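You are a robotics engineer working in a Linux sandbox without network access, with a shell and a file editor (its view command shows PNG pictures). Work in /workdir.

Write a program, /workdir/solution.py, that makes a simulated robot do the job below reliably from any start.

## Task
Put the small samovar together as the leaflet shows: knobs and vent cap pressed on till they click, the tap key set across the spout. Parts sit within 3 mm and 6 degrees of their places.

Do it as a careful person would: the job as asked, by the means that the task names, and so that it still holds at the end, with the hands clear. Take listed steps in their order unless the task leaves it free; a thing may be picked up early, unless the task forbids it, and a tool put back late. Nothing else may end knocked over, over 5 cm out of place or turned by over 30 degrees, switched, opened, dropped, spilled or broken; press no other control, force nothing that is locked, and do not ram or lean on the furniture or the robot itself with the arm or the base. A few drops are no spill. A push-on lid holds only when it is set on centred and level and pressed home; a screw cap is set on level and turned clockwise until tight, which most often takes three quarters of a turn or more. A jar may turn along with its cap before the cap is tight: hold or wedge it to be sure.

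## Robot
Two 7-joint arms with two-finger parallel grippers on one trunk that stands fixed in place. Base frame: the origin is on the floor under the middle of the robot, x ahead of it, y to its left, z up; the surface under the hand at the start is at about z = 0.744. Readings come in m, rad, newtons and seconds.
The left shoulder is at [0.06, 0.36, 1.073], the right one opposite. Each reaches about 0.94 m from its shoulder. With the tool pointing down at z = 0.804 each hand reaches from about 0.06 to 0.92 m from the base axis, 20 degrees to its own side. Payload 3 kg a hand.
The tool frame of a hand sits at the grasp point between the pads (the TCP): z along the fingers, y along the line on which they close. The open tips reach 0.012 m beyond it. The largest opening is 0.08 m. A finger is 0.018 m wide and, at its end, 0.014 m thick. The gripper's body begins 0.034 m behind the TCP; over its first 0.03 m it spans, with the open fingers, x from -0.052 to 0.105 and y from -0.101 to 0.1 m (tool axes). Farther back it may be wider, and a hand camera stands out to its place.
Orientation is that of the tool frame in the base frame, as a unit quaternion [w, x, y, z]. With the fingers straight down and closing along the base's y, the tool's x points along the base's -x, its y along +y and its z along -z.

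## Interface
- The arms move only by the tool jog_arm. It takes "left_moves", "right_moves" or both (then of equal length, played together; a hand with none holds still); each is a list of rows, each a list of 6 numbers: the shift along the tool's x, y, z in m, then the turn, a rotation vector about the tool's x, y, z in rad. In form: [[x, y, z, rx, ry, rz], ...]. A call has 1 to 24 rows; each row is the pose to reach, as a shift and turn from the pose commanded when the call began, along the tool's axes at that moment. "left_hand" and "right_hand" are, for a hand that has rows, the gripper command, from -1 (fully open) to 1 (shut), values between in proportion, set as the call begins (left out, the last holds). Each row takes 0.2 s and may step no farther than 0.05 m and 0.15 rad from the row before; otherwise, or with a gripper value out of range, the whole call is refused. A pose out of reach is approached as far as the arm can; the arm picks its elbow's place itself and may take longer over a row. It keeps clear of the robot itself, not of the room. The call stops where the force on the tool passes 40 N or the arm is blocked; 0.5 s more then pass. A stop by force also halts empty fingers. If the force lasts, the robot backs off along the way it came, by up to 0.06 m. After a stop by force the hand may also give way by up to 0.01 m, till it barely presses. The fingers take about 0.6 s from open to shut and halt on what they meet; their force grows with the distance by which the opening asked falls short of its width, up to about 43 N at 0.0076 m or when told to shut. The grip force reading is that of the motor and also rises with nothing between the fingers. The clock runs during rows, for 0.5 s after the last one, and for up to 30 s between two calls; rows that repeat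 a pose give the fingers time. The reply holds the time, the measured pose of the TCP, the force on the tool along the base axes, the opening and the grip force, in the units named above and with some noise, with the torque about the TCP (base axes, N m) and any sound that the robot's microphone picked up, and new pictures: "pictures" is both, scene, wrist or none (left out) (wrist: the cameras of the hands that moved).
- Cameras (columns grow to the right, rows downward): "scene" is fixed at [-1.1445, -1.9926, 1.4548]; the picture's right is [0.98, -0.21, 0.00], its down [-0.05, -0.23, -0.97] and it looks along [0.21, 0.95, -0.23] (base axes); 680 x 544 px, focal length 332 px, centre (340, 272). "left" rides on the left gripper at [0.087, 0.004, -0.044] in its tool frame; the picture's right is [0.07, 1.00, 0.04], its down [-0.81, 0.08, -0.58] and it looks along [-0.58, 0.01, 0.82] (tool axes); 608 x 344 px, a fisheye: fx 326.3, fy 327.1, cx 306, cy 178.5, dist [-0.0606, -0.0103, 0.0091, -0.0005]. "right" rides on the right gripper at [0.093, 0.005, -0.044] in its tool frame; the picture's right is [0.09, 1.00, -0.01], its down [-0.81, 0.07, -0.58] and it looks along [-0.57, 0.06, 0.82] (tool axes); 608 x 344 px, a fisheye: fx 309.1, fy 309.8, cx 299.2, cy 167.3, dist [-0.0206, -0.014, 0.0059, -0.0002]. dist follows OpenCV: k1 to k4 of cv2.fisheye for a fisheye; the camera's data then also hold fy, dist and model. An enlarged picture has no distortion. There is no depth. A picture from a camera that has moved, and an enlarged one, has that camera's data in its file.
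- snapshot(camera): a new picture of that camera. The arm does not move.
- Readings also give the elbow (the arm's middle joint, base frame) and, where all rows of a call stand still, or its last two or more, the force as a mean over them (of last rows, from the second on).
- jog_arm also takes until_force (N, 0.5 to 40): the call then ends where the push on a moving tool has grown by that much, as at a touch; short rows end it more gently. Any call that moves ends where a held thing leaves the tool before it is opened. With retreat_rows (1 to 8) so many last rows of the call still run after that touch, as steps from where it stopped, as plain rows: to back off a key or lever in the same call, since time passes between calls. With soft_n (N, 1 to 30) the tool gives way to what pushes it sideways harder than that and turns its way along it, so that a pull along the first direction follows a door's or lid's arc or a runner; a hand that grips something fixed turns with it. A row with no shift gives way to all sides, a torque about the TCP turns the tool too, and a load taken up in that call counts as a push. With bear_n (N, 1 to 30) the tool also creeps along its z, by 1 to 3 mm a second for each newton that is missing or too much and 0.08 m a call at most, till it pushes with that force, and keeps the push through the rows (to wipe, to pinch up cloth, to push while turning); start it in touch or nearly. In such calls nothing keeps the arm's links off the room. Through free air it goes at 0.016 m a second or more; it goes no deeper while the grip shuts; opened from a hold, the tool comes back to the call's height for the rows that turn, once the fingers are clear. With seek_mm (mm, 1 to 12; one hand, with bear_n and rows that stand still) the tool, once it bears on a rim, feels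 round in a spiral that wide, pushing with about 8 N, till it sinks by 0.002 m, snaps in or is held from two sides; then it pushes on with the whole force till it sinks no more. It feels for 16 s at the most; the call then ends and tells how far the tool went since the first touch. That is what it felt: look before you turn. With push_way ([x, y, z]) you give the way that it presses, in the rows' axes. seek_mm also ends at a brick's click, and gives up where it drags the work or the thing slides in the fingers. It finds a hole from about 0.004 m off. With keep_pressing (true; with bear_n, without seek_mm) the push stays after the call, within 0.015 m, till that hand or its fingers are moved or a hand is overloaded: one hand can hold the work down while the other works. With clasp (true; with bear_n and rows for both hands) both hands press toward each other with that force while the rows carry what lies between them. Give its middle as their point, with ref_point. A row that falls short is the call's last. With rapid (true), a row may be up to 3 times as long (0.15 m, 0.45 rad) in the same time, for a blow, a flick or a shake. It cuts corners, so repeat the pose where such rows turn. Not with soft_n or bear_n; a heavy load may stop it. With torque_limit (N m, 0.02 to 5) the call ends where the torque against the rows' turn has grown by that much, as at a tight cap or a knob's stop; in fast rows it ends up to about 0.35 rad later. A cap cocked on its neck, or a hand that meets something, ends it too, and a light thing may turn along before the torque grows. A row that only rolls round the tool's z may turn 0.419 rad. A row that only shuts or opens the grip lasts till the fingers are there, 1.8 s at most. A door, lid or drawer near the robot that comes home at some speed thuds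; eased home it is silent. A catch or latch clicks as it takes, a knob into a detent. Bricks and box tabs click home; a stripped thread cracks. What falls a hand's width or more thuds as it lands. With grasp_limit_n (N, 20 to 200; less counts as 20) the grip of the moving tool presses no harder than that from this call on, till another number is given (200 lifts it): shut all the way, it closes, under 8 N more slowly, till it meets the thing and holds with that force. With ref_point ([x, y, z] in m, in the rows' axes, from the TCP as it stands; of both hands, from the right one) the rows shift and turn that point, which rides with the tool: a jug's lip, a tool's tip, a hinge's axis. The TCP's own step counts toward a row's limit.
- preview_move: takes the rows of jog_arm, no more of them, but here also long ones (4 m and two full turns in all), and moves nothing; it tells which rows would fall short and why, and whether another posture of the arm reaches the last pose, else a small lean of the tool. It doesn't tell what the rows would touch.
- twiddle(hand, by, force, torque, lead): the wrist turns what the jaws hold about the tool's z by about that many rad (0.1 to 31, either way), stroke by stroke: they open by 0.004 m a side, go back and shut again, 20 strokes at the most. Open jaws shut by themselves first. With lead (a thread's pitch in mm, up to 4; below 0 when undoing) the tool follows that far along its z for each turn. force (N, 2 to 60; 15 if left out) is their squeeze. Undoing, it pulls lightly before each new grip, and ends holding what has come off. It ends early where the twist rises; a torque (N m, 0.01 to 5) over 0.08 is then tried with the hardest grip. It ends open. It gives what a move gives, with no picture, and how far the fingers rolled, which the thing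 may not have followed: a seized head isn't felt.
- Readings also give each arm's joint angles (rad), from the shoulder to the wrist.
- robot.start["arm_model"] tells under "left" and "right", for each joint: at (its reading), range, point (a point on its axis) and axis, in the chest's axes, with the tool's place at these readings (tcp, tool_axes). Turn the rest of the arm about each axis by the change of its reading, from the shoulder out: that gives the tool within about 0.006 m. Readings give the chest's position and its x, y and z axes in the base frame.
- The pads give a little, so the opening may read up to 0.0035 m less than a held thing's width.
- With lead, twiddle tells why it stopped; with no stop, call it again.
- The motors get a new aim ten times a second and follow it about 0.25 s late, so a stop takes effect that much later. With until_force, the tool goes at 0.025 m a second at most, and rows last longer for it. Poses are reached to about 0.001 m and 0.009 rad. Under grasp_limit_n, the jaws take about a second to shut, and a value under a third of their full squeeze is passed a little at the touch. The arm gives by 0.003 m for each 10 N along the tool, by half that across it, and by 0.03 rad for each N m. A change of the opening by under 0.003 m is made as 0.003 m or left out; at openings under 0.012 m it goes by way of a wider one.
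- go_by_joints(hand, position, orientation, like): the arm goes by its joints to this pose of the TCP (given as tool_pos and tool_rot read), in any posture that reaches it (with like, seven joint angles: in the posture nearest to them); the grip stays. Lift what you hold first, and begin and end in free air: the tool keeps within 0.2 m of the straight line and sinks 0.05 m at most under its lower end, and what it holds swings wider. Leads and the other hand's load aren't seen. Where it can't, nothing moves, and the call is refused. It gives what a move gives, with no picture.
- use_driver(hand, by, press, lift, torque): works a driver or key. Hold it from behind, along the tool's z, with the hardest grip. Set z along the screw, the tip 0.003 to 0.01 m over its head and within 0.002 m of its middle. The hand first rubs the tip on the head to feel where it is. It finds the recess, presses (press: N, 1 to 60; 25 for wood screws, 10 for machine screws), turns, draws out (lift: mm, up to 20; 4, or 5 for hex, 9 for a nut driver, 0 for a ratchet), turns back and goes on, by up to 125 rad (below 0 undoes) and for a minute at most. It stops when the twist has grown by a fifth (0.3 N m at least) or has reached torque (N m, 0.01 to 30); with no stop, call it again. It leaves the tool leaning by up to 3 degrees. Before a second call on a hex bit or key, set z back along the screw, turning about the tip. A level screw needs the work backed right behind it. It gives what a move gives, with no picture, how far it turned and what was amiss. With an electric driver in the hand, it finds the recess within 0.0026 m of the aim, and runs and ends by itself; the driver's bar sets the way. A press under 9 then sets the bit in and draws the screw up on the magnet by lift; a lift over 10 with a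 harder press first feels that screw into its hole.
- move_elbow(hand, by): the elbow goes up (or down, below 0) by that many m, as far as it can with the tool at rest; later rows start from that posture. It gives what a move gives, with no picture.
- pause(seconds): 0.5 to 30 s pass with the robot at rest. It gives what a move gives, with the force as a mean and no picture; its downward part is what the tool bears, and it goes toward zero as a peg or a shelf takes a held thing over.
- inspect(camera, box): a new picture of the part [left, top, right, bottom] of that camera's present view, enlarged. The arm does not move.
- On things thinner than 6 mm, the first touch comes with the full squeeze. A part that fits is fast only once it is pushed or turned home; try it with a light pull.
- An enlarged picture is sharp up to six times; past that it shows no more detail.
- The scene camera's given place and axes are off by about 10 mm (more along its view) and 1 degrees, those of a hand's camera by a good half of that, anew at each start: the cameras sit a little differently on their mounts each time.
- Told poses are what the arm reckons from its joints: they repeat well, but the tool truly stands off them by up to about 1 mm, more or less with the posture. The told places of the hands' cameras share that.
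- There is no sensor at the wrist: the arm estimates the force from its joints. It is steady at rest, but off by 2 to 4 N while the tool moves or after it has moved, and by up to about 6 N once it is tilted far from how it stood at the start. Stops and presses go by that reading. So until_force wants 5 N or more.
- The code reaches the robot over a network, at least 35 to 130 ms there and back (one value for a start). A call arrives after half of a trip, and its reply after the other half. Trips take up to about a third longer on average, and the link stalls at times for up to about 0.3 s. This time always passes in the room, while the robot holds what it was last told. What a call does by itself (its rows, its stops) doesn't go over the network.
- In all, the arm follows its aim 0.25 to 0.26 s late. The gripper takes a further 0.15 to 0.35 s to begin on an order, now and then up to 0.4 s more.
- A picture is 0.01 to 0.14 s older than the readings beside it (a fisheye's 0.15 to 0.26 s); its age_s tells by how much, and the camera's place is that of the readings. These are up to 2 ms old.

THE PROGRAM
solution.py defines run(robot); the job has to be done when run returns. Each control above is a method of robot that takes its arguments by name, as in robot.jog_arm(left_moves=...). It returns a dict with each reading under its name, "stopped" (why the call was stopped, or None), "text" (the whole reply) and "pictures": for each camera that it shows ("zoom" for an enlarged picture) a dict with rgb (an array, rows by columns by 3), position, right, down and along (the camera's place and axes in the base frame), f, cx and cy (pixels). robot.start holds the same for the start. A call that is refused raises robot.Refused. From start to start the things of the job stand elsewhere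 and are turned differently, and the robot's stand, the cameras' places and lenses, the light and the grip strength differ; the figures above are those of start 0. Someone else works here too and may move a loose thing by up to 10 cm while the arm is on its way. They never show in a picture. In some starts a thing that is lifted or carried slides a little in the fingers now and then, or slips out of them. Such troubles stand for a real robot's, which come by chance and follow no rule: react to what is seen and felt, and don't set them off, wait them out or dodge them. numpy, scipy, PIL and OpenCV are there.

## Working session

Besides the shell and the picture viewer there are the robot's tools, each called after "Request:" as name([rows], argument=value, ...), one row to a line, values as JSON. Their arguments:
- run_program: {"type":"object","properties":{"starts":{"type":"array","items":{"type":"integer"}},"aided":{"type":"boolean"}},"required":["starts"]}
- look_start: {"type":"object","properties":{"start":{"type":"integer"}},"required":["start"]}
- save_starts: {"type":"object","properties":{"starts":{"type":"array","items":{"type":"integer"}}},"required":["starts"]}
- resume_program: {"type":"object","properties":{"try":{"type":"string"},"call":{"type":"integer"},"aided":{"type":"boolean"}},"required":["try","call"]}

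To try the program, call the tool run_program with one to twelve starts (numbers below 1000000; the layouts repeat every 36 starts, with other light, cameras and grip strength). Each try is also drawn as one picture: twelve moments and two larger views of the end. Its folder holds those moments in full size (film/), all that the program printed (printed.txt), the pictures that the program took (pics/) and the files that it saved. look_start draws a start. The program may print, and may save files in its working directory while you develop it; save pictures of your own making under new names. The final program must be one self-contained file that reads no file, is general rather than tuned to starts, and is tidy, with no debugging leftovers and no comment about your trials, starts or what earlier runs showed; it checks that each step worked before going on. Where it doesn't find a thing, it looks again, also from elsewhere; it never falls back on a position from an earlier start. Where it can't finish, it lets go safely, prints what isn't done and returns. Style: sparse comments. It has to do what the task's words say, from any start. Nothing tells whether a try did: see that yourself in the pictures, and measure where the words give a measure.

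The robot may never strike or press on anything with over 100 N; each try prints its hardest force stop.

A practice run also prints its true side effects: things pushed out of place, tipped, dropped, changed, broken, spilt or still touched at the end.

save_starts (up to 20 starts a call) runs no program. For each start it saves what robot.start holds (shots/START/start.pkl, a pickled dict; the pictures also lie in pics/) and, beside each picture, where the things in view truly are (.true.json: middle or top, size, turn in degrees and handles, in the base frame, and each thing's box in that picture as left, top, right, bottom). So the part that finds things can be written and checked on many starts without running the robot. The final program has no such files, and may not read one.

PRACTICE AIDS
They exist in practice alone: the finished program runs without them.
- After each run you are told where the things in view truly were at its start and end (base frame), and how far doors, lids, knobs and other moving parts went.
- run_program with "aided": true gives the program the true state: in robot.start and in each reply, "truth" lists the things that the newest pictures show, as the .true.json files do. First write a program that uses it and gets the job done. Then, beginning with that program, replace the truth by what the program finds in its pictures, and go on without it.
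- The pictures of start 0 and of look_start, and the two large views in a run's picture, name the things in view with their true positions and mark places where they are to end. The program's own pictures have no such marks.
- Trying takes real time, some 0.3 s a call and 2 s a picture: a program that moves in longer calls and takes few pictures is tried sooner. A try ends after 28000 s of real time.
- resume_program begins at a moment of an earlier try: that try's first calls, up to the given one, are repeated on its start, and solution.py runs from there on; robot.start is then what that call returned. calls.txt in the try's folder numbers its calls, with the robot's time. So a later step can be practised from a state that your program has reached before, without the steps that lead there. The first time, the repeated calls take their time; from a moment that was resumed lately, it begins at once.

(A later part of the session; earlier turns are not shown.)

Request:
resume_program(try="027_start46", call=141, aided=true)

```text
start 46: the program ran to its end; ended at 296 s after 0 calls; force stops 0; side effects: none; picture: runs/028_start46/film.png
truly, at the start (base frame, m): trefoil tap key middle [0.676, -0.258, 0.763], turned 20.0 degrees; charcoal basket middle [0.639, 0.096, 0.766], turned -91.0 degrees; samovar lid ring middle [0.712, 0.259, 0.751], turned -144.0 degrees; chimney damper middle [0.504, -0.081, 0.749], turned -78.0 degrees; pierced crown middle [0.802, -0.337, 0.766], turned -90.0 degrees; black lid knob middle [0.591, 0.053, 0.746], turned 113.0 degrees; black lid knob middle [0.755, 0.076, 0.746], turned -172.0 degrees; copper vent cap middle [0.473, -0.004, 0.744], turned 148.0 degrees; small samovar leaflet middle [0.942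, 0.273, 0.869], turned -92.0 degrees; samovar body middle [0.645, -0.09, 0.839], turned -139.0 degrees
truly, at the end (base frame, m): trefoil tap key middle [0.596, -0.033, 0.834], turned -139.0 degrees; charcoal basket middle [0.667, -0.115, 0.922], turned -110.0 degrees; samovar lid ring middle [0.696, 0.107, 0.751], turned 126.0 degrees; chimney damper middle [0.504, -0.081, 0.749], turned -78.0 degrees; pierced crown middle [0.802, -0.337, 0.766], turned -90.0 degrees; black lid knob middle [0.591, 0.053, 0.746], turned 113.0 degrees; black lid knob middle [0.78, 0.021, 0.746], turned -70.0 degrees; copper vent cap middle [0.473, -0.004, 0.744], turned 148.0 degrees; samovar body middle [0.645, -0.09, 0.839], turned -139.0 degrees
CRASH KeyError: 'left'
```

```bash
cd /workdir && ls && ls src tools runs | head -150 && wc -l src/*.py
```

```text
pics
runs
shots
solution.py
src
start0
tools
view
runs:
002_start0
004_start0
005_start0
006_start0
007_start0
008_start0
008_start1
008_start10
008_start11
008_start2
008_start3
008_start4
008_start5
008_start6
008_start7
008_start8
008_start9
009_start0
009_start3
009_start6
010_start0
011_start1
012_start1
013_start1
013_start2
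013_start8
014_start0
014_start2
014_start6
014_start8
015_start0
015_start2
015_start3
015_start4
015_start5
015_start6
016_start3
017_start10
017_start11
017_start2
017_start3
017_start4
017_start5
017_start6
017_start7
017_start9
018_start3
019_start10
019_start12
019_start13
019_start14
019_start15
019_start16
019_start17
019_start3
019_start7
019_start9
020_start12
021_start12
022_start12
022_start15
022_start18
022_start19
022_start20
022_start21
022_start22
022_start7
023_start15
024_start15
025_start15
026_start15
026_start18
026_start19
026_start22
026_start3
026_start52
026_start55
026_start6
027_start37
027_start43
027_start45
027_start46
027_start47
027_start49
027_start50
027_start58
028_start46

src:
a_head.py
b_lathe.py
c_kit.py
d_vision.py
f_kin.py
g_arm.py
h_room.py
i_plan.py
j_job.py

tools:
P0.pkl
P1.pkl
base0.py
build.py
caps.pkl
e_stock.py
ed.py
exp.py
fitgeo.py
geo.py
lathe_old.py
lib.py
lids.pkl
mkstates.py
montage.py
states
t1.py
t10.py
t11.py
t12.py
t12b.py
t13.py
t14.py
t15.py
t16.py
t17.py
t18.py
t19.py
t2.py
t20.py
t21.py
t22.py
t23.py
t23b.py
t24.py
t25.py
t26.py
t27.py
t28.py
t29.py
t3.py
t30.py
t31.py
t32.py
t33.py
t34.py
t35.py
t36.py
t37.py
   118 src/a_head.py
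    96 src/b_lathe.py
   121 src/c_kit.py
   342 src/d_vision.py
   143 src/f_kin.py
   131 src/g_arm.py
   479 src/h_room.py
   315 src/i_plan.py
   433 src/j_job.py
  2178 total
```

```bash
cd /workdir && cat src/a_head.py src/g_arm.py
```

```text
"""Assembles the small samovar with two arms, guided by the hand cameras and by touch."""
import contextlib
import copy
import itertools
from collections import namedtuple
from functools import lru_cache

import cv2
import numpy as np
from numpy.linalg import inv
from scipy import ndimage
from scipy.optimize import least_squares
from scipy.spatial import cKDTree
from scipy.spatial.transform import Rotation

MM = 1e-3
DEG = np.pi / 180
UP = np.array([0.0, 0.0, 1.0])
DOWN = np.diag([-1.0, 1.0, -1.0])
STRAIGHT_ELBOW = 0.62
WIDEST = 80 * MM
TABLE_GUESS = 0.74
TABLE_AREA = (0.2, 1.08), (-0.66, 0.66)
WORK_AREA = (0.38, 0.88), (-0.5, 0.5)
CELL = 4 * MM
ON_TABLE = (20, 20, 0.01, 0.01, 0.01, 20)
PROPPED = (20, 20, 4, 25, 25, 25)


class Failed(Exception):
    """A step could not be done."""


class Lost(Failed):
    """Something is not where it was."""


# ---------------------------------------------------------------- geometry

def rot(v):
    return cv2.Rodrigues(np.asarray(v, float))[0]


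def rot_x(a):
    return rot([a, 0, 0])


def rot_y(a):
    return rot([0, a, 0])


def rot_z(a):
    return rot([0, 0, a])


def rotvec(R):
    return Rotation.from_matrix(R).as_rotvec()


def frame(p=(0, 0, 0), R=None):
    T = np.eye(4)
    T[:3, 3] = p
    if R is not None:
        T[:3, :3] = R
    return T


def spun(a):
    return frame(R=rot_z(a))


def carry(T, X):
    return np.asarray(X, float) @ T[:3, :3].T + T[:3, 3]


def shifted(T, d):
    return frame(T[:3, 3] + d, T[:3, :3])


def norm(v):
    return np.linalg.norm(v, axis=-1)


def unit(v):
    return v / (norm(v)[..., None] + 1e-12)


def wrap(a):
    return (a + np.pi) % (2 * np.pi) - np.pi


def heading(v):
    return np.arctan2(v[1], v[0])


def angle(a, b):
    return np.arccos(np.clip(unit(a) @ unit(b), -1, 1))


def turn_onto(a, b):
    """The least rotation that takes direction a to direction b."""
    return rot(unit(np.cross(a, b)) * angle(a, b))


def between(A, B, t):
    w = rotvec(A[:3, :3].T @ B[:3, :3])
    return frame(A[:3, 3] + t * (B[:3, 3] - A[:3, 3]), A[:3, :3] @ rot(t * w))


def apart(A, B):
    return norm(A[:3, 3] - B[:3, 3]), norm(rotvec(A[:3, :3].T @ B[:3, :3]))


def grid(xs, ys, step, z):
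    x, y = np.meshgrid(np.arange(*xs, step), np.arange(*ys, step), indexing="ij")
    return np.stack([x, y, np.full_like(x, z)], -1)


def row_count(A, B):
    """How many rows a straight move takes at a safe speed."""
    shift, turn = apart(A, B)
    if min(A[2, 3], B[2, 3]) > TABLE_GUESS + 0.34:
        return max(shift / (45 * MM), turn / 0.14)
    return max(shift / (24 * MM), (A[2, 3] - B[2, 3]) / (12 * MM), turn / 0.09)


class Arm:
    """One arm with its gripper and camera."""

    def __init__(self, robot, name):
        self.robot, self.name = robot, name
        start = robot.start
        chest = frame(start["chest position"], np.array(start["chest axes"]).T)
        self.chain = Chain(start["arm_model"][name], chest)
        self.side = self.chain.side
        self.home = frame([0.33, 0.56 * self.side, 1.12], DOWN)
        self.clicked = False
        self.read(start)
        self.goal = frame(self.pose[:3, 3], self.chain.tool[:3, :3])
        self.opening = self.width
        self.camera = Camera()
        self.lens = View(start["pictures"][name], self.camera)
        self.mount = inv(self.goal) @ self.lens.told
        q = self.q * [0, 1, 0, 1, 0, 1, 1]
        q[0] = self.bearing(self.home[:3, 3]) * self.chain.axes[0, 2]
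        path = self.chain.paths(self.chain.forward(q[None])[0][0], self.home[None], 0)
        self.posture = self.chain.follow(q, path)[0][0, -1]
        self.load, self.hold, self.origin = None, None, None
        self.held_width, self.free_opening = 0, 0

    def read(self, reply):
        w, x, y, z = reply[f"{self.name}_tool_rot"]
        self.pose = frame(reply[f"{self.name}_tool_pos"], Rotation.from_quat([x, y, z, w]).as_matrix())
        self.q = np.array(reply[f"{self.name}_joint angles"])
        self.width = reply[f"{self.name}_grip_width"]
        self.force = np.array(reply[f"{self.name}_force"])
        self.squeeze = reply[f"{self.name}_gripper_force"]
        self.clicked |= any(line.startswith("heard") and ("snap" in line or "click" in line)
                            for line in reply["text"].splitlines())
        self.still = False

    def run(self, poses, step=45 * MM, strained=False, **options):
        """Goes through the poses, slowly where it is among the things. Gives the reason if it was stopped."""
        rows = []
        for A, B in zip([self.goal] + list(poses), poses):
            n = int(max(apart(A, B)[0] / step, row_count(A, B))) + 1
            rows += [between(A, B, (k + 1) / n) for k in range(n)]
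        for batch in (rows[k:k + 24] for k in range(0, len(rows), 24)):
            steps = [inv(self.goal) @ T for T in batch]
            options[f"{self.name}_moves"] = [np.r_[T[:3, 3], rotvec(T[:3, :3])].tolist() for T in steps]
            reply = self.robot.jog_arm(**options)
            self.read(reply)
            self.goal = batch[-1]
            shift, turn = apart(self.goal, self.pose)
            if reply["stopped"] or (not strained and (shift > 1.5 * MM or turn > DEG)):
                self.goal = frame(self.pose[:3, 3], (self.pose if turn > DEG else self.goal)[:3, :3])
            if reply["stopped"]:
                return reply["stopped"]
        return None

    def reach(self, T, within=1.2 * MM):
        """Takes out what error a move to T has left."""
        for _ in range(3):
            if within < apart(self.pose, T)[0] < 20 * MM:
                self.run([frame(self.goal[:3, 3] + T[:3, 3] - self.pose[:3, 3], T[:3, :3])])
        shift, turn = apart(self.pose, T)
        return shift < max(within, 3 * MM) and turn < 2 * DEG

    def take_posture(self, T, q):
        x, y, z, w = Rotation.from_matrix(T[:3, :3]).as_quat().tolist()
        try:
            reply = self.robot.go_by_joints(hand=self.name, position=T[:3, 3].tolist(),
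                                            orientation=[w, x, y, z], like=q.tolist())
        except self.robot.Refused as refusal:
            return str(refusal)
        self.read(reply)
        self.goal = self.pose if reply["stopped"] else T
        return reply["stopped"]

    def room_at(self, poses):
        """How far from their limits the joints would be at each pose (rad)."""
        room = self.chain.follow(self.posture, self.chain.paths(self.home, poses, 0)[:, CROSSING])[1]
        return np.where(room.min(1) > -1, room[:, -1], -1)

    def grip(self, opening, **options):
        self.opening = float(np.clip(opening, 0, WIDEST))
        options[f"{self.name}_hand"] = 1 - 2 * self.opening / WIDEST
        for _ in range(3):
            if not self.run([self.goal] * 2, strained=True, **options):
                break

    def open(self):
        if self.opening < WIDEST:
            self.grip(WIDEST)

    def rest(self):
        if not self.still:
            self.read(self.robot.pause(seconds=0.5))
            self.still = True

    def view_from(self, T):
        """The camera's geometry with the tool at T."""
        view = copy.copy(self.lens)
        view.told = T @ self.mount
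        return view

    def snapshot(self):
        self.rest()
        return View(self.robot.snapshot(camera=self.name)["pictures"][self.name], self.camera)

    def zoom(self, X, radius):
        """An enlarged picture of the ball round X."""
        self.rest()
        view = self.view_from(self.pose)
        side = int(np.clip(2 * radius / view.pixel_size(X), 56, view.size.min()))
        corner = np.clip(view.project(X) - side / 2, 0, view.size - side).astype(int).tolist()
        reply = self.robot.inspect(camera=self.name, box=corner + [c + side for c in corner])
        return View(reply["pictures"]["zoom"], self.camera)

    def sight(self, X, azimuth, elevation, distance):
        """The tool pose from which the camera looks at X."""
        mount = self.mount @ self.camera.error
        R = rot_z(azimuth) @ rot_y(elevation - np.arcsin(mount[2, 2])) @ DOWN
        return frame(X - R @ carry(mount, [0, 0, distance]), R)

    def bearing(self, X):
        return heading(X - self.chain.shoulder)
```

```bash
cd /workdir && cat src/j_job.py | head -520
```

```text
# ---------------------------------------------------------------- the job

class Job(Room):
    """Takes the parts one by one to their seats."""

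    def assemble(self):
        self.look_round()
        with contextlib.suppress(Failed):
            self.persist(self.make_room, "body", 3)
        for name in STEPS:
            self.persist(self.fit, name)
        self.square_lid()
        key = self.named("key")[0]
        self.things.remove(key)
        if not self.search_seats("key"):
            self.add(key)
        elif self.undone():
            self.persist(self.fit, "key")

    def square_lid(self):
        """Turns the lid back by a knob if the later steps have turned it."""
        lid = self.named("lid")[0]
        for attempt in range(4):
            self.follow_body()
            off = heading((inv(lid.T) @ self.body.T)[:, 0])
            if abs(off) < 3.5 * DEG:
                return
            knob = self.named("knob")[attempt % 2]
            plan = plan_move(self, knob, knob.T)
            with contextlib.suppress(Failed):
                if plan:
                    self.approach(plan.arm, plan.opening, *pick_poses(self, knob, plan))
                    self.grasp(knob, plan)
                    self.swivel(plan.arm, lid.T, off)
        raise Failed("the lid's vent does not face the spout")

    def undone(self):
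        return [name for k, name in enumerate(STEPS)
                if sum(thing.seated for thing in self.named(name)) < STEPS[:k + 1].count(name)]

    def look_round(self):
        for offset in (0, 0.04, -0.04):
            overview = self.measure_body(offset)
            if overview:
                return self.take_stock(overview)
        raise Failed("the body was not found")

    def make_room(self, *_):
        """Moves the body, while it is still bare, if it bars a part or a seat."""
        for thing in self.things[1:]:
            if not unbarred(self, thing):
                self.tow_body(plan_tow(self, [thing]))
        if not knobs_can_go_on(self):
            self.tow_body(plan_tow(self))

    def persist(self, step, name, attempts=10):
        for attempt in range(attempts):
            try:
                return step(name, attempt > 0)
            except Failed as trouble:
                print(f"{name}: {trouble}")
                self.put_back()
                if isinstance(trouble, Lost):
                    self.search(name, attempt % 3)
        raise Failed(f"the {name} could not be fitted")

    def put_back(self):
        """Sets down whatever a hand still holds, if possible where it came from."""
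        for arm in self.arms:
            for _ in range(2):
                with contextlib.suppress(Failed):
                    if arm.load:
                        self.set_down(arm, arm.origin)
            if arm.load:
                arm.run([shifted(arm.goal, (self.table - arm.goal[2, 3]) * UP)], until_force=8)
                self.things.remove(self.release(arm))

    def stand_back(self):
        self.put_back()
        for arm in self.arms:
            self.park(arm)

    def search(self, name, variant):
        """Looks everything over, in one of three ways, after something has moved or fallen."""
        if name in self.wanted() and self.search_seats(name):
            return
        for aside in (0, 0.03, -0.03):
            overview = self.overview((0, 0.04, -0.04)[variant] + aside)
            if self.follow_body(overview):
                break
        else:
            raise Failed("the body is no longer to be seen")
        self.take_stock(overview, variant)
        for lid in self.named("lid"):
            for turns in SIDES:
                if lid.seated and name in self.wanted():
                    top = carry(lid.T, 13 * MM * lid.shape.scale * UP)
                    view = self.peer(top, 0.09, 0.3, lid, turns)
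                    thing = view and self.identify([name], top, view, radius=0.06)
                    if thing and thing.sure:
                        self.add(thing)

    def search_seats(self, name):
        """Whether a part that isn't known to be anywhere is on a seat of its own."""
        shape = self.kit[name]
        for seat in self.seats(name):
            thing = Thing(name, shape, seat)
            view = self.peer(carry(seat, 2 * shape.middle), shape.radius + 35 * MM, 0.25, name == "lid" and thing)
            if view is None:
                continue
            guesses = [shifted(seat @ spun(a * DEG), z * UP) for z in np.arange(0, thing.size("travel"), 3 * MM)
                       for a in range(0, 360 // KEYED.get(name, 360), 15)]
            others = self.around(thing.middle, 0.05)
            thing.T, thing.score = locate(shape, guesses, [view], 3 * MM, (1, 1, 3, 2, 2, 10), others=others)
            if thing.sure:
                self.add(thing)
                return True
        return False

    def settled(self, thing, seat):
        """Whether a part is down on a seat, or only needs pressing."""
        T = inv(seat) @ thing.T
        high, askew = (thing.size("travel") + MM, 12 * DEG) if thing.name in CLICKS else (2 * MM, 3 * DEG)
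        return -2 * MM < T[2, 3] < high and angle(T[:3, 2], UP) < askew and norm(T[:2, 3]) < 2.5 * MM

    def in_place(self, thing):
        folds = KEYED.get(thing.name, 0)
        return any(abs(wrap(folds * heading((inv(seat) @ thing.T)[:, 0]))) <= folds * 3 * DEG
                   for seat in self.seats(thing.name) if self.settled(thing, seat))

    def fit(self, name, may_clear):
        for _ in range(7):
            loose = [thing for thing in self.named(name) if not thing.seated]
            if not loose:
                raise Lost("it is not to be seen")
            thing = next(filter(self.in_place, loose), None)
            if thing:
                thing.seated = name not in CLICKS or self.push_home(thing)
            else:
                thing, plan = plan_step(self, loose, goals_for(self, name))
                if plan is None and may_clear:
                    thing, plan = plan_clearing(self, loose)
                if plan is None:
                    self.tow_body(plan_tow(self, loose, name) if may_clear else None)
                    continue
                self.pick(thing, plan)
                if self.on_table(plan.goal):
                    self.set_down(plan.arm, plan.goal, plan.rough)
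                elif upturned_lid(thing):
                    self.hand_over(plan.arm, plan.goal)
                elif self.settled(thing, plan.goal) and apart(thing.T, plan.goal)[1] < 35 * DEG:
                    self.swivel(plan.arm, thing.T, heading((inv(thing.T) @ plan.goal)[:, 0]))
                    thing.T = plan.goal
                    self.look_at_result(plan.arm, thing)
                else:
                    self.insert(plan.arm, plan.goal)
            if thing.seated:
                thing.score = 1.0
                return
        raise Failed("it does not sit right")

    def tow_body(self, tow):
        """Slides the body over the table by its tap, once the way is clear."""
        if tow is None:
            raise Lost("no way was found to fetch it")
        arm, spots, opening = tow.arm, self.spots, tow.width + 14 * MM
        for thing in tow.blockers:
            self.spots = spots[cKDTree(np.array(tow.path + tow.poses)[:, :2, 3]).query(spots[:, :2])[0] > 0.17]
            plan = plan_step(self, [thing], ())[1]
            self.spots = spots
            if plan is None:
                raise Lost("no room could be made for the body")
            self.pick(thing, plan)
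            self.set_down(plan.arm, plan.goal, plan.rough)
        self.approach(arm, opening, *tow.poses)
        moved = not arm.run(tow.poses[1:2], 10 * MM, until_force=12)
        if moved:
            arm.grip(0, grasp_limit_n=45)
            moved = abs(arm.width - tow.width) < 3.5 * MM and not arm.run(tow.poses[2:-1], 21 * MM, True)
            arm.grip(opening)
        arm.run([backed(arm.goal)], 15 * MM, until_force=12)
        if moved:
            self.move(self.body, tow.path[-1])
            self.clutter = self.clutter[norm((self.clutter - tow.path[0][:3, 3])[:, :2]) > 0.1]
        if not moved or not self.follow_body():
            raise Lost("the body did not get to its new place")

    def picture_of(self, arm, focus, span, *things):
        """A new picture, and what may hide the things in it."""
        view = arm.zoom(focus, span)
        return view, self.around(focus, 0.05, *things) + [(Fingers(arm.width), view.told @ inv(arm.mount))]

    def approach(self, arm, opening, *poses, alone=True):
        if alone:
            self.make_way(arm)
        arm.grip(opening)
        self.spurned.append(poses[1])
        if not self.go(arm, *poses):
            self.park(arm, 0.05)
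            if not self.go(arm, *poses):
                raise Failed("the arm found no way to it")
        self.spurned.pop()

    def pick(self, thing, plan):
        arm = plan.arm
        self.approach(arm, plan.opening, *pick_poses(self, thing, plan))
        view, others = self.picture_of(arm, thing.middle, thing.shape.radius + 12 * MM, thing)
        T, support = locate(thing.shape, [thing.T], [view], 12 * MM, ON_TABLE, others=others)
        other = self.identify([thing.name], thing.spot, view, without=thing, thorough=support < 0.65)
        if other and other.evidence > 1.25 * (support - 0.5) * Trace(thing.shape, T, view, others[:-1]).length:
            T, support = other.T, other.score
        shift, turn = apart(thing.T, T)
        if support < (0.3 if shift < 2.5 * MM and turn < 4 * DEG else 0.5):
            self.things.remove(thing)
            self.spurned.append(thing.T @ plan.grip @ plan.roll)
            raise Lost("it is no longer where it was")
        thing.T = T
        if shift > 4 * MM or turn > 8 * DEG:
            raise Failed("it has shifted")
        self.grasp(thing, plan)
        self.check_load(arm)

    def grasp(self, thing, plan):
        arm, target = plan.arm, thing.T @ plan.grip @ plan.roll
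        stop = arm.run([backed(target, 0.8 * APPROACH)]) or arm.run([target], 10 * MM, until_force=12)
        if stop or not arm.reach(target, 0.8 * MM):
            self.spurned.append(target)
            arm.run([backed(target)])
            raise Lost("the fingers met something on the way down")
        if thing.name == "key" and carry(thing.T, thing.size("grip") * UP)[2] < self.table + 9 * MM:
            arm.run([shifted(arm.goal, -2.2 * MM * UP)], MM, strained=True)
        arm.grip(0, grasp_limit_n=45)
        arm.load, arm.hold, arm.origin = thing, plan.roll @ inv(arm.pose) @ thing.T, thing.T
        arm.held_width, arm.free_opening = arm.width if plan.rough else thing.size("width"), plan.opening

    def check_load(self, arm):
        empty = arm.squeeze < 10 or arm.width < 1.5 * MM
        if empty or not -4 * MM < arm.width - arm.held_width < 2 * MM:
            self.things.remove(arm.load if empty else self.release(arm))
            arm.load = None
            raise Lost("it is not in the fingers")

    def release(self, arm):
        thing, arm.load = arm.load, None
        arm.grip(max(arm.width + 10 * MM, arm.free_opening))
        arm.run([backed(arm.goal)], 15 * MM)
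        return thing

    def look_at_load(self, arm):
        """Measures how the part sits in the fingers."""
        thing = arm.load
        thing.T = arm.pose @ arm.hold
        view, others = self.picture_of(arm, thing.middle, thing.shape.radius + 10 * MM, thing)
        tool = others[-1][1]
        guesses = [tool @ frame(d * MM * UP, rot_y(a * DEG)) @ arm.hold
                   for a in (0, -5, 5, -11, 11, -18, 18) for d in (0, 4)]
        T, support = locate(thing.shape, guesses, [view], 6 * MM, (2, 1, 2, 3, 5, 2), False, tool[:3, :3], others)
        if support > 0.45:
            arm.hold = inv(tool) @ T
        thing.T = tool @ arm.hold

    def look_at_seat(self, arm, goal):
        """The goal pose anew, where a picture shows well what the part goes on."""
        thing = arm.load
        thing.T = arm.pose @ arm.hold
        host = self.named(SEATS[thing.name][0])[0]
        mouth = goal[:3, 3] + 0.5 * thing.size("travel") * UP
        if angle(arm.view_from(arm.pose).eye - mouth, UP) > 84 * DEG:
            return goal
        shape, riders = self.outline(host)
        view, others = self.picture_of(arm, mouth, 0.05, host, *riders)
        T, support = locate(shape, [host.T], [view], 4 * MM, (2, 2, 0.2, 0.01, 0.01, 1), others=others)
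        if support < 0.3 and Trace(shape, T, view, others).length > 0.08:
            raise Lost("its seat is not where it was")
        if support > 0.55:
            goal = T @ inv(host.T) @ goal
            self.move(host, T)
        return goal

    def swivel(self, arm, axis, by):
        """Turns what the hand grips about a pose's z, without lifting it, and lets go."""
        arm.run([axis @ spun(a) @ inv(axis) @ arm.goal for a in np.linspace(0, by, 8)], until_force=12)
        self.release(arm)

    def carry_over(self, arm, goal):
        arm.run([shifted(arm.goal, self.rise(arm.load, arm.pose @ arm.hold) * UP)], 15 * MM)
        self.check_load(arm)
        poses = place_poses(self, arm.load, goal, inv(arm.hold))
        there = False
        try:
            there = self.go(arm, *poses) or (not arm.run([backed(arm.goal)], until_force=12) and self.go(arm, *poses))
        finally:
            arm.rest()
            self.check_load(arm)
            self.spurned += [] if there else [poses[1]]
        if not there:
            raise Failed("the arm found no way to carry it")

    def set_down(self, arm, goal, rough=True):
        self.carry_over(arm, goal)
        if not rough:
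            self.look_at_load(arm)
        target = goal @ inv(arm.hold)
        arm.run([shifted(target, self.rise(arm.load, goal) * UP)])
        arm.run([shifted(target, z * MM * UP) for z in np.arange(6.5, -1.1, -1.5)], 4 * MM, until_force=7)
        self.check_load(arm)
        thing = self.release(arm)
        self.things.remove(thing)
        thing.T = goal
        found = self.identify([thing.name], thing.spot, arm.zoom(thing.middle, thing.shape.radius + 20 * MM))
        if found is None:
            raise Lost("it did not stay where it was set down")
        self.add(found)

    def hand_over(self, arm, goal):
        """Passes the lid to the other hand, which takes its collar and sets it down the right way up."""
        lid, other = arm.load, self.arms[arm is self.arms[0]]
        self.carry_over(arm, goal)
        lid.T = goal
        facing = rot_x(-other.side * np.pi / 2) @ DOWN @ rot_z(-other.side * np.pi / 2)
        grip = frame((lid.shape.height + MM) * UP, goal[:3, :3].T @ facing)
        self.approach(other, lid.opening, backed(goal @ grip), goal @ grip, alone=False)
        view, others = self.picture_of(other, lid.middle, lid.shape.radius + 12 * MM, lid)
        lid.T, support = locate(lid.shape, [goal], [view], 8 * MM, (3, 3, 3, 6, 0.1, 6), False, others=others)
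        if support < 0.45:
            raise Lost("it is not seen in the fingers")
        lid.T = frame(lid.T[:3, 3], turn_onto(goal[:3, 2], lid.T[:3, 2]) @ goal[:3, :3])
        self.grasp(lid, Plan(other, grip, np.eye(4), None, lid.opening, False, 0))
        self.release(arm)
        self.park(arm)
        spot = next(spot for spot in free_spots(self, lid) if spot[1] * other.side > -0.15)
        other.origin = frame(spot, DOWN @ grip[:3, :3].T)
        self.set_down(other, other.origin)

    def insert(self, arm, goal):
        thing = arm.load
        travel = thing.size("travel")
        self.carry_over(arm, goal)
        arm.clicked = False
        for aside in [np.zeros(3)] * 2 + [rot_z(a * DEG)[0] * 2 * MM for a in (0, 180, 60, 240, 120, 300)]:
            goal = self.look_at_seat(arm, goal)
            target = self.line_up(arm, shifted(goal, aside), travel)
            depths = np.r_[2:9:2, 12:travel / MM:5, travel / MM + np.r_[2:11:2]] * MM
            arm.run([shifted(arm.goal, -d * UP) for d in depths], until_force=7)
            short = arm.pose[2, 3] - target[2, 3]
            if arm.clicked or (thing.name in CLICKS and -3 * MM < short < travel - MM):
                thing.seated = self.press(arm, target)
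                short = max(arm.pose[2, 3] - target[2, 3], 0)
                if thing.seated or short < 3.5 * MM:
                    break
            self.check_load(arm)
            if -3 * MM < short < 3.5 * MM:
                break
            arm.run([shifted(arm.goal, (travel + 30 * MM - short) * UP)], 10 * MM)
            if short < 0:
                raise Lost("its seat is not where it was")
        else:
            self.spurned.append(target)
            raise Lost("it would not go in")
        self.release(arm)
        thing.T = goal
        if not thing.seated:
            self.look_at_result(arm, thing)

    def line_up(self, arm, goal, travel):
        """Brings the part just over its seat. Gives the tool pose with the part home."""
        for _ in range(3):
            self.check_load(arm)
            self.look_at_load(arm)
            target = goal @ inv(arm.hold)
            if norm((arm.pose - target)[:2, 3]) < 4 * MM and apart(arm.pose, target)[1] < 3 * DEG:
                break
            arm.run([shifted(target, (travel + HOVER) * UP)], until_force=12)
        above = shifted(target, (travel + 4 * MM) * UP)
        if arm.run([above], 8 * MM, until_force=12):
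            arm.run([shifted(arm.goal, 20 * MM * UP)])
            raise Lost("something is in the way over its seat")
        arm.reach(above, 0.6 * MM)
        return target

    def look_at_result(self, arm, thing):
        view, others = self.picture_of(arm, thing.middle, thing.shape.radius + 10 * MM, thing)
        guesses = [shifted(thing.T, z * MM * UP) for z in (0, 3, 6)]
        thing.T, support = locate(thing.shape, guesses, [view], 3 * MM, (1.5, 1.5, 2, 2, 2, 4), others=others)
        if support < 0.5:
            self.things.remove(thing)
            raise Lost("it is not seen on its seat")

    def press(self, arm, target):
        """Pushes straight down harder and harder till the part clicks, then eases off. Whether it clicked."""
        idle, line = arm.force[2], arm.pose[:2, 3]
        for _ in range(16):
            push = arm.force[2] - idle
            if arm.clicked or push > 31 or arm.pose[2, 3] < target[2, 3] - 3 * MM:
                break
            step = np.r_[0.8 * (line - arm.pose[:2, 3]).clip(-MM, MM), (-3 if push < 12 else -1.5) * MM]
            if arm.run([shifted(arm.goal, step)] * 2, 1.5 * MM, strained=True):
                break
        arm.run([frame(arm.pose[:3, 3], arm.goal[:3, :3])], 3 * MM, strained=True)
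        return arm.clicked

    def push_home(self, thing):
        """Presses a part that stands on its pin with the shut fingertips. Whether it is home."""
        seat = min(self.seats(thing.name), key=lambda T: apart(T, thing.T)[0])
        plan = plan_move(self, thing, seat) or plan_move(self, thing, seat, rough=True)
        if plan is None:
            raise Failed("no way was found to press it")
        arm, R = plan.arm, (plan.goal @ plan.grip)[:3, :3]
        tip = R @ np.array([np.clip(-40 * R[2, 0], -6, 6), 0, 12]) * MM
        target = frame(carry(seat, 2 * thing.shape.middle) - tip, R)
        above = shifted(target, 25 * MM * UP)
        self.approach(arm, 0, above, shifted(target, 12 * MM * UP))
        arm.clicked = False
        arm.run([shifted(target, -3 * MM * UP)], 3 * MM, until_force=7)
        clicked = self.press(arm, target)
        arm.run([above, backed(above, 25 * MM)], 15 * MM)
        thing.T = seat
        if not clicked:
            self.spurned.append(plan.goal @ plan.grip)
            arm.grip(thing.opening)
            self.look_at_result(arm, thing)
        return clicked or thing.T[2, 3] - seat[2, 3] < MM


def run(robot):
    job = Job(robot)
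    try:
        job.assemble()
    except Exception as trouble:
        print(f"Stopped: {trouble}. Not done: {', '.join(job.undone()) or 'the last checks'}.")
    else:
        print("The samovar is put together.")
    job.stand_back()
```

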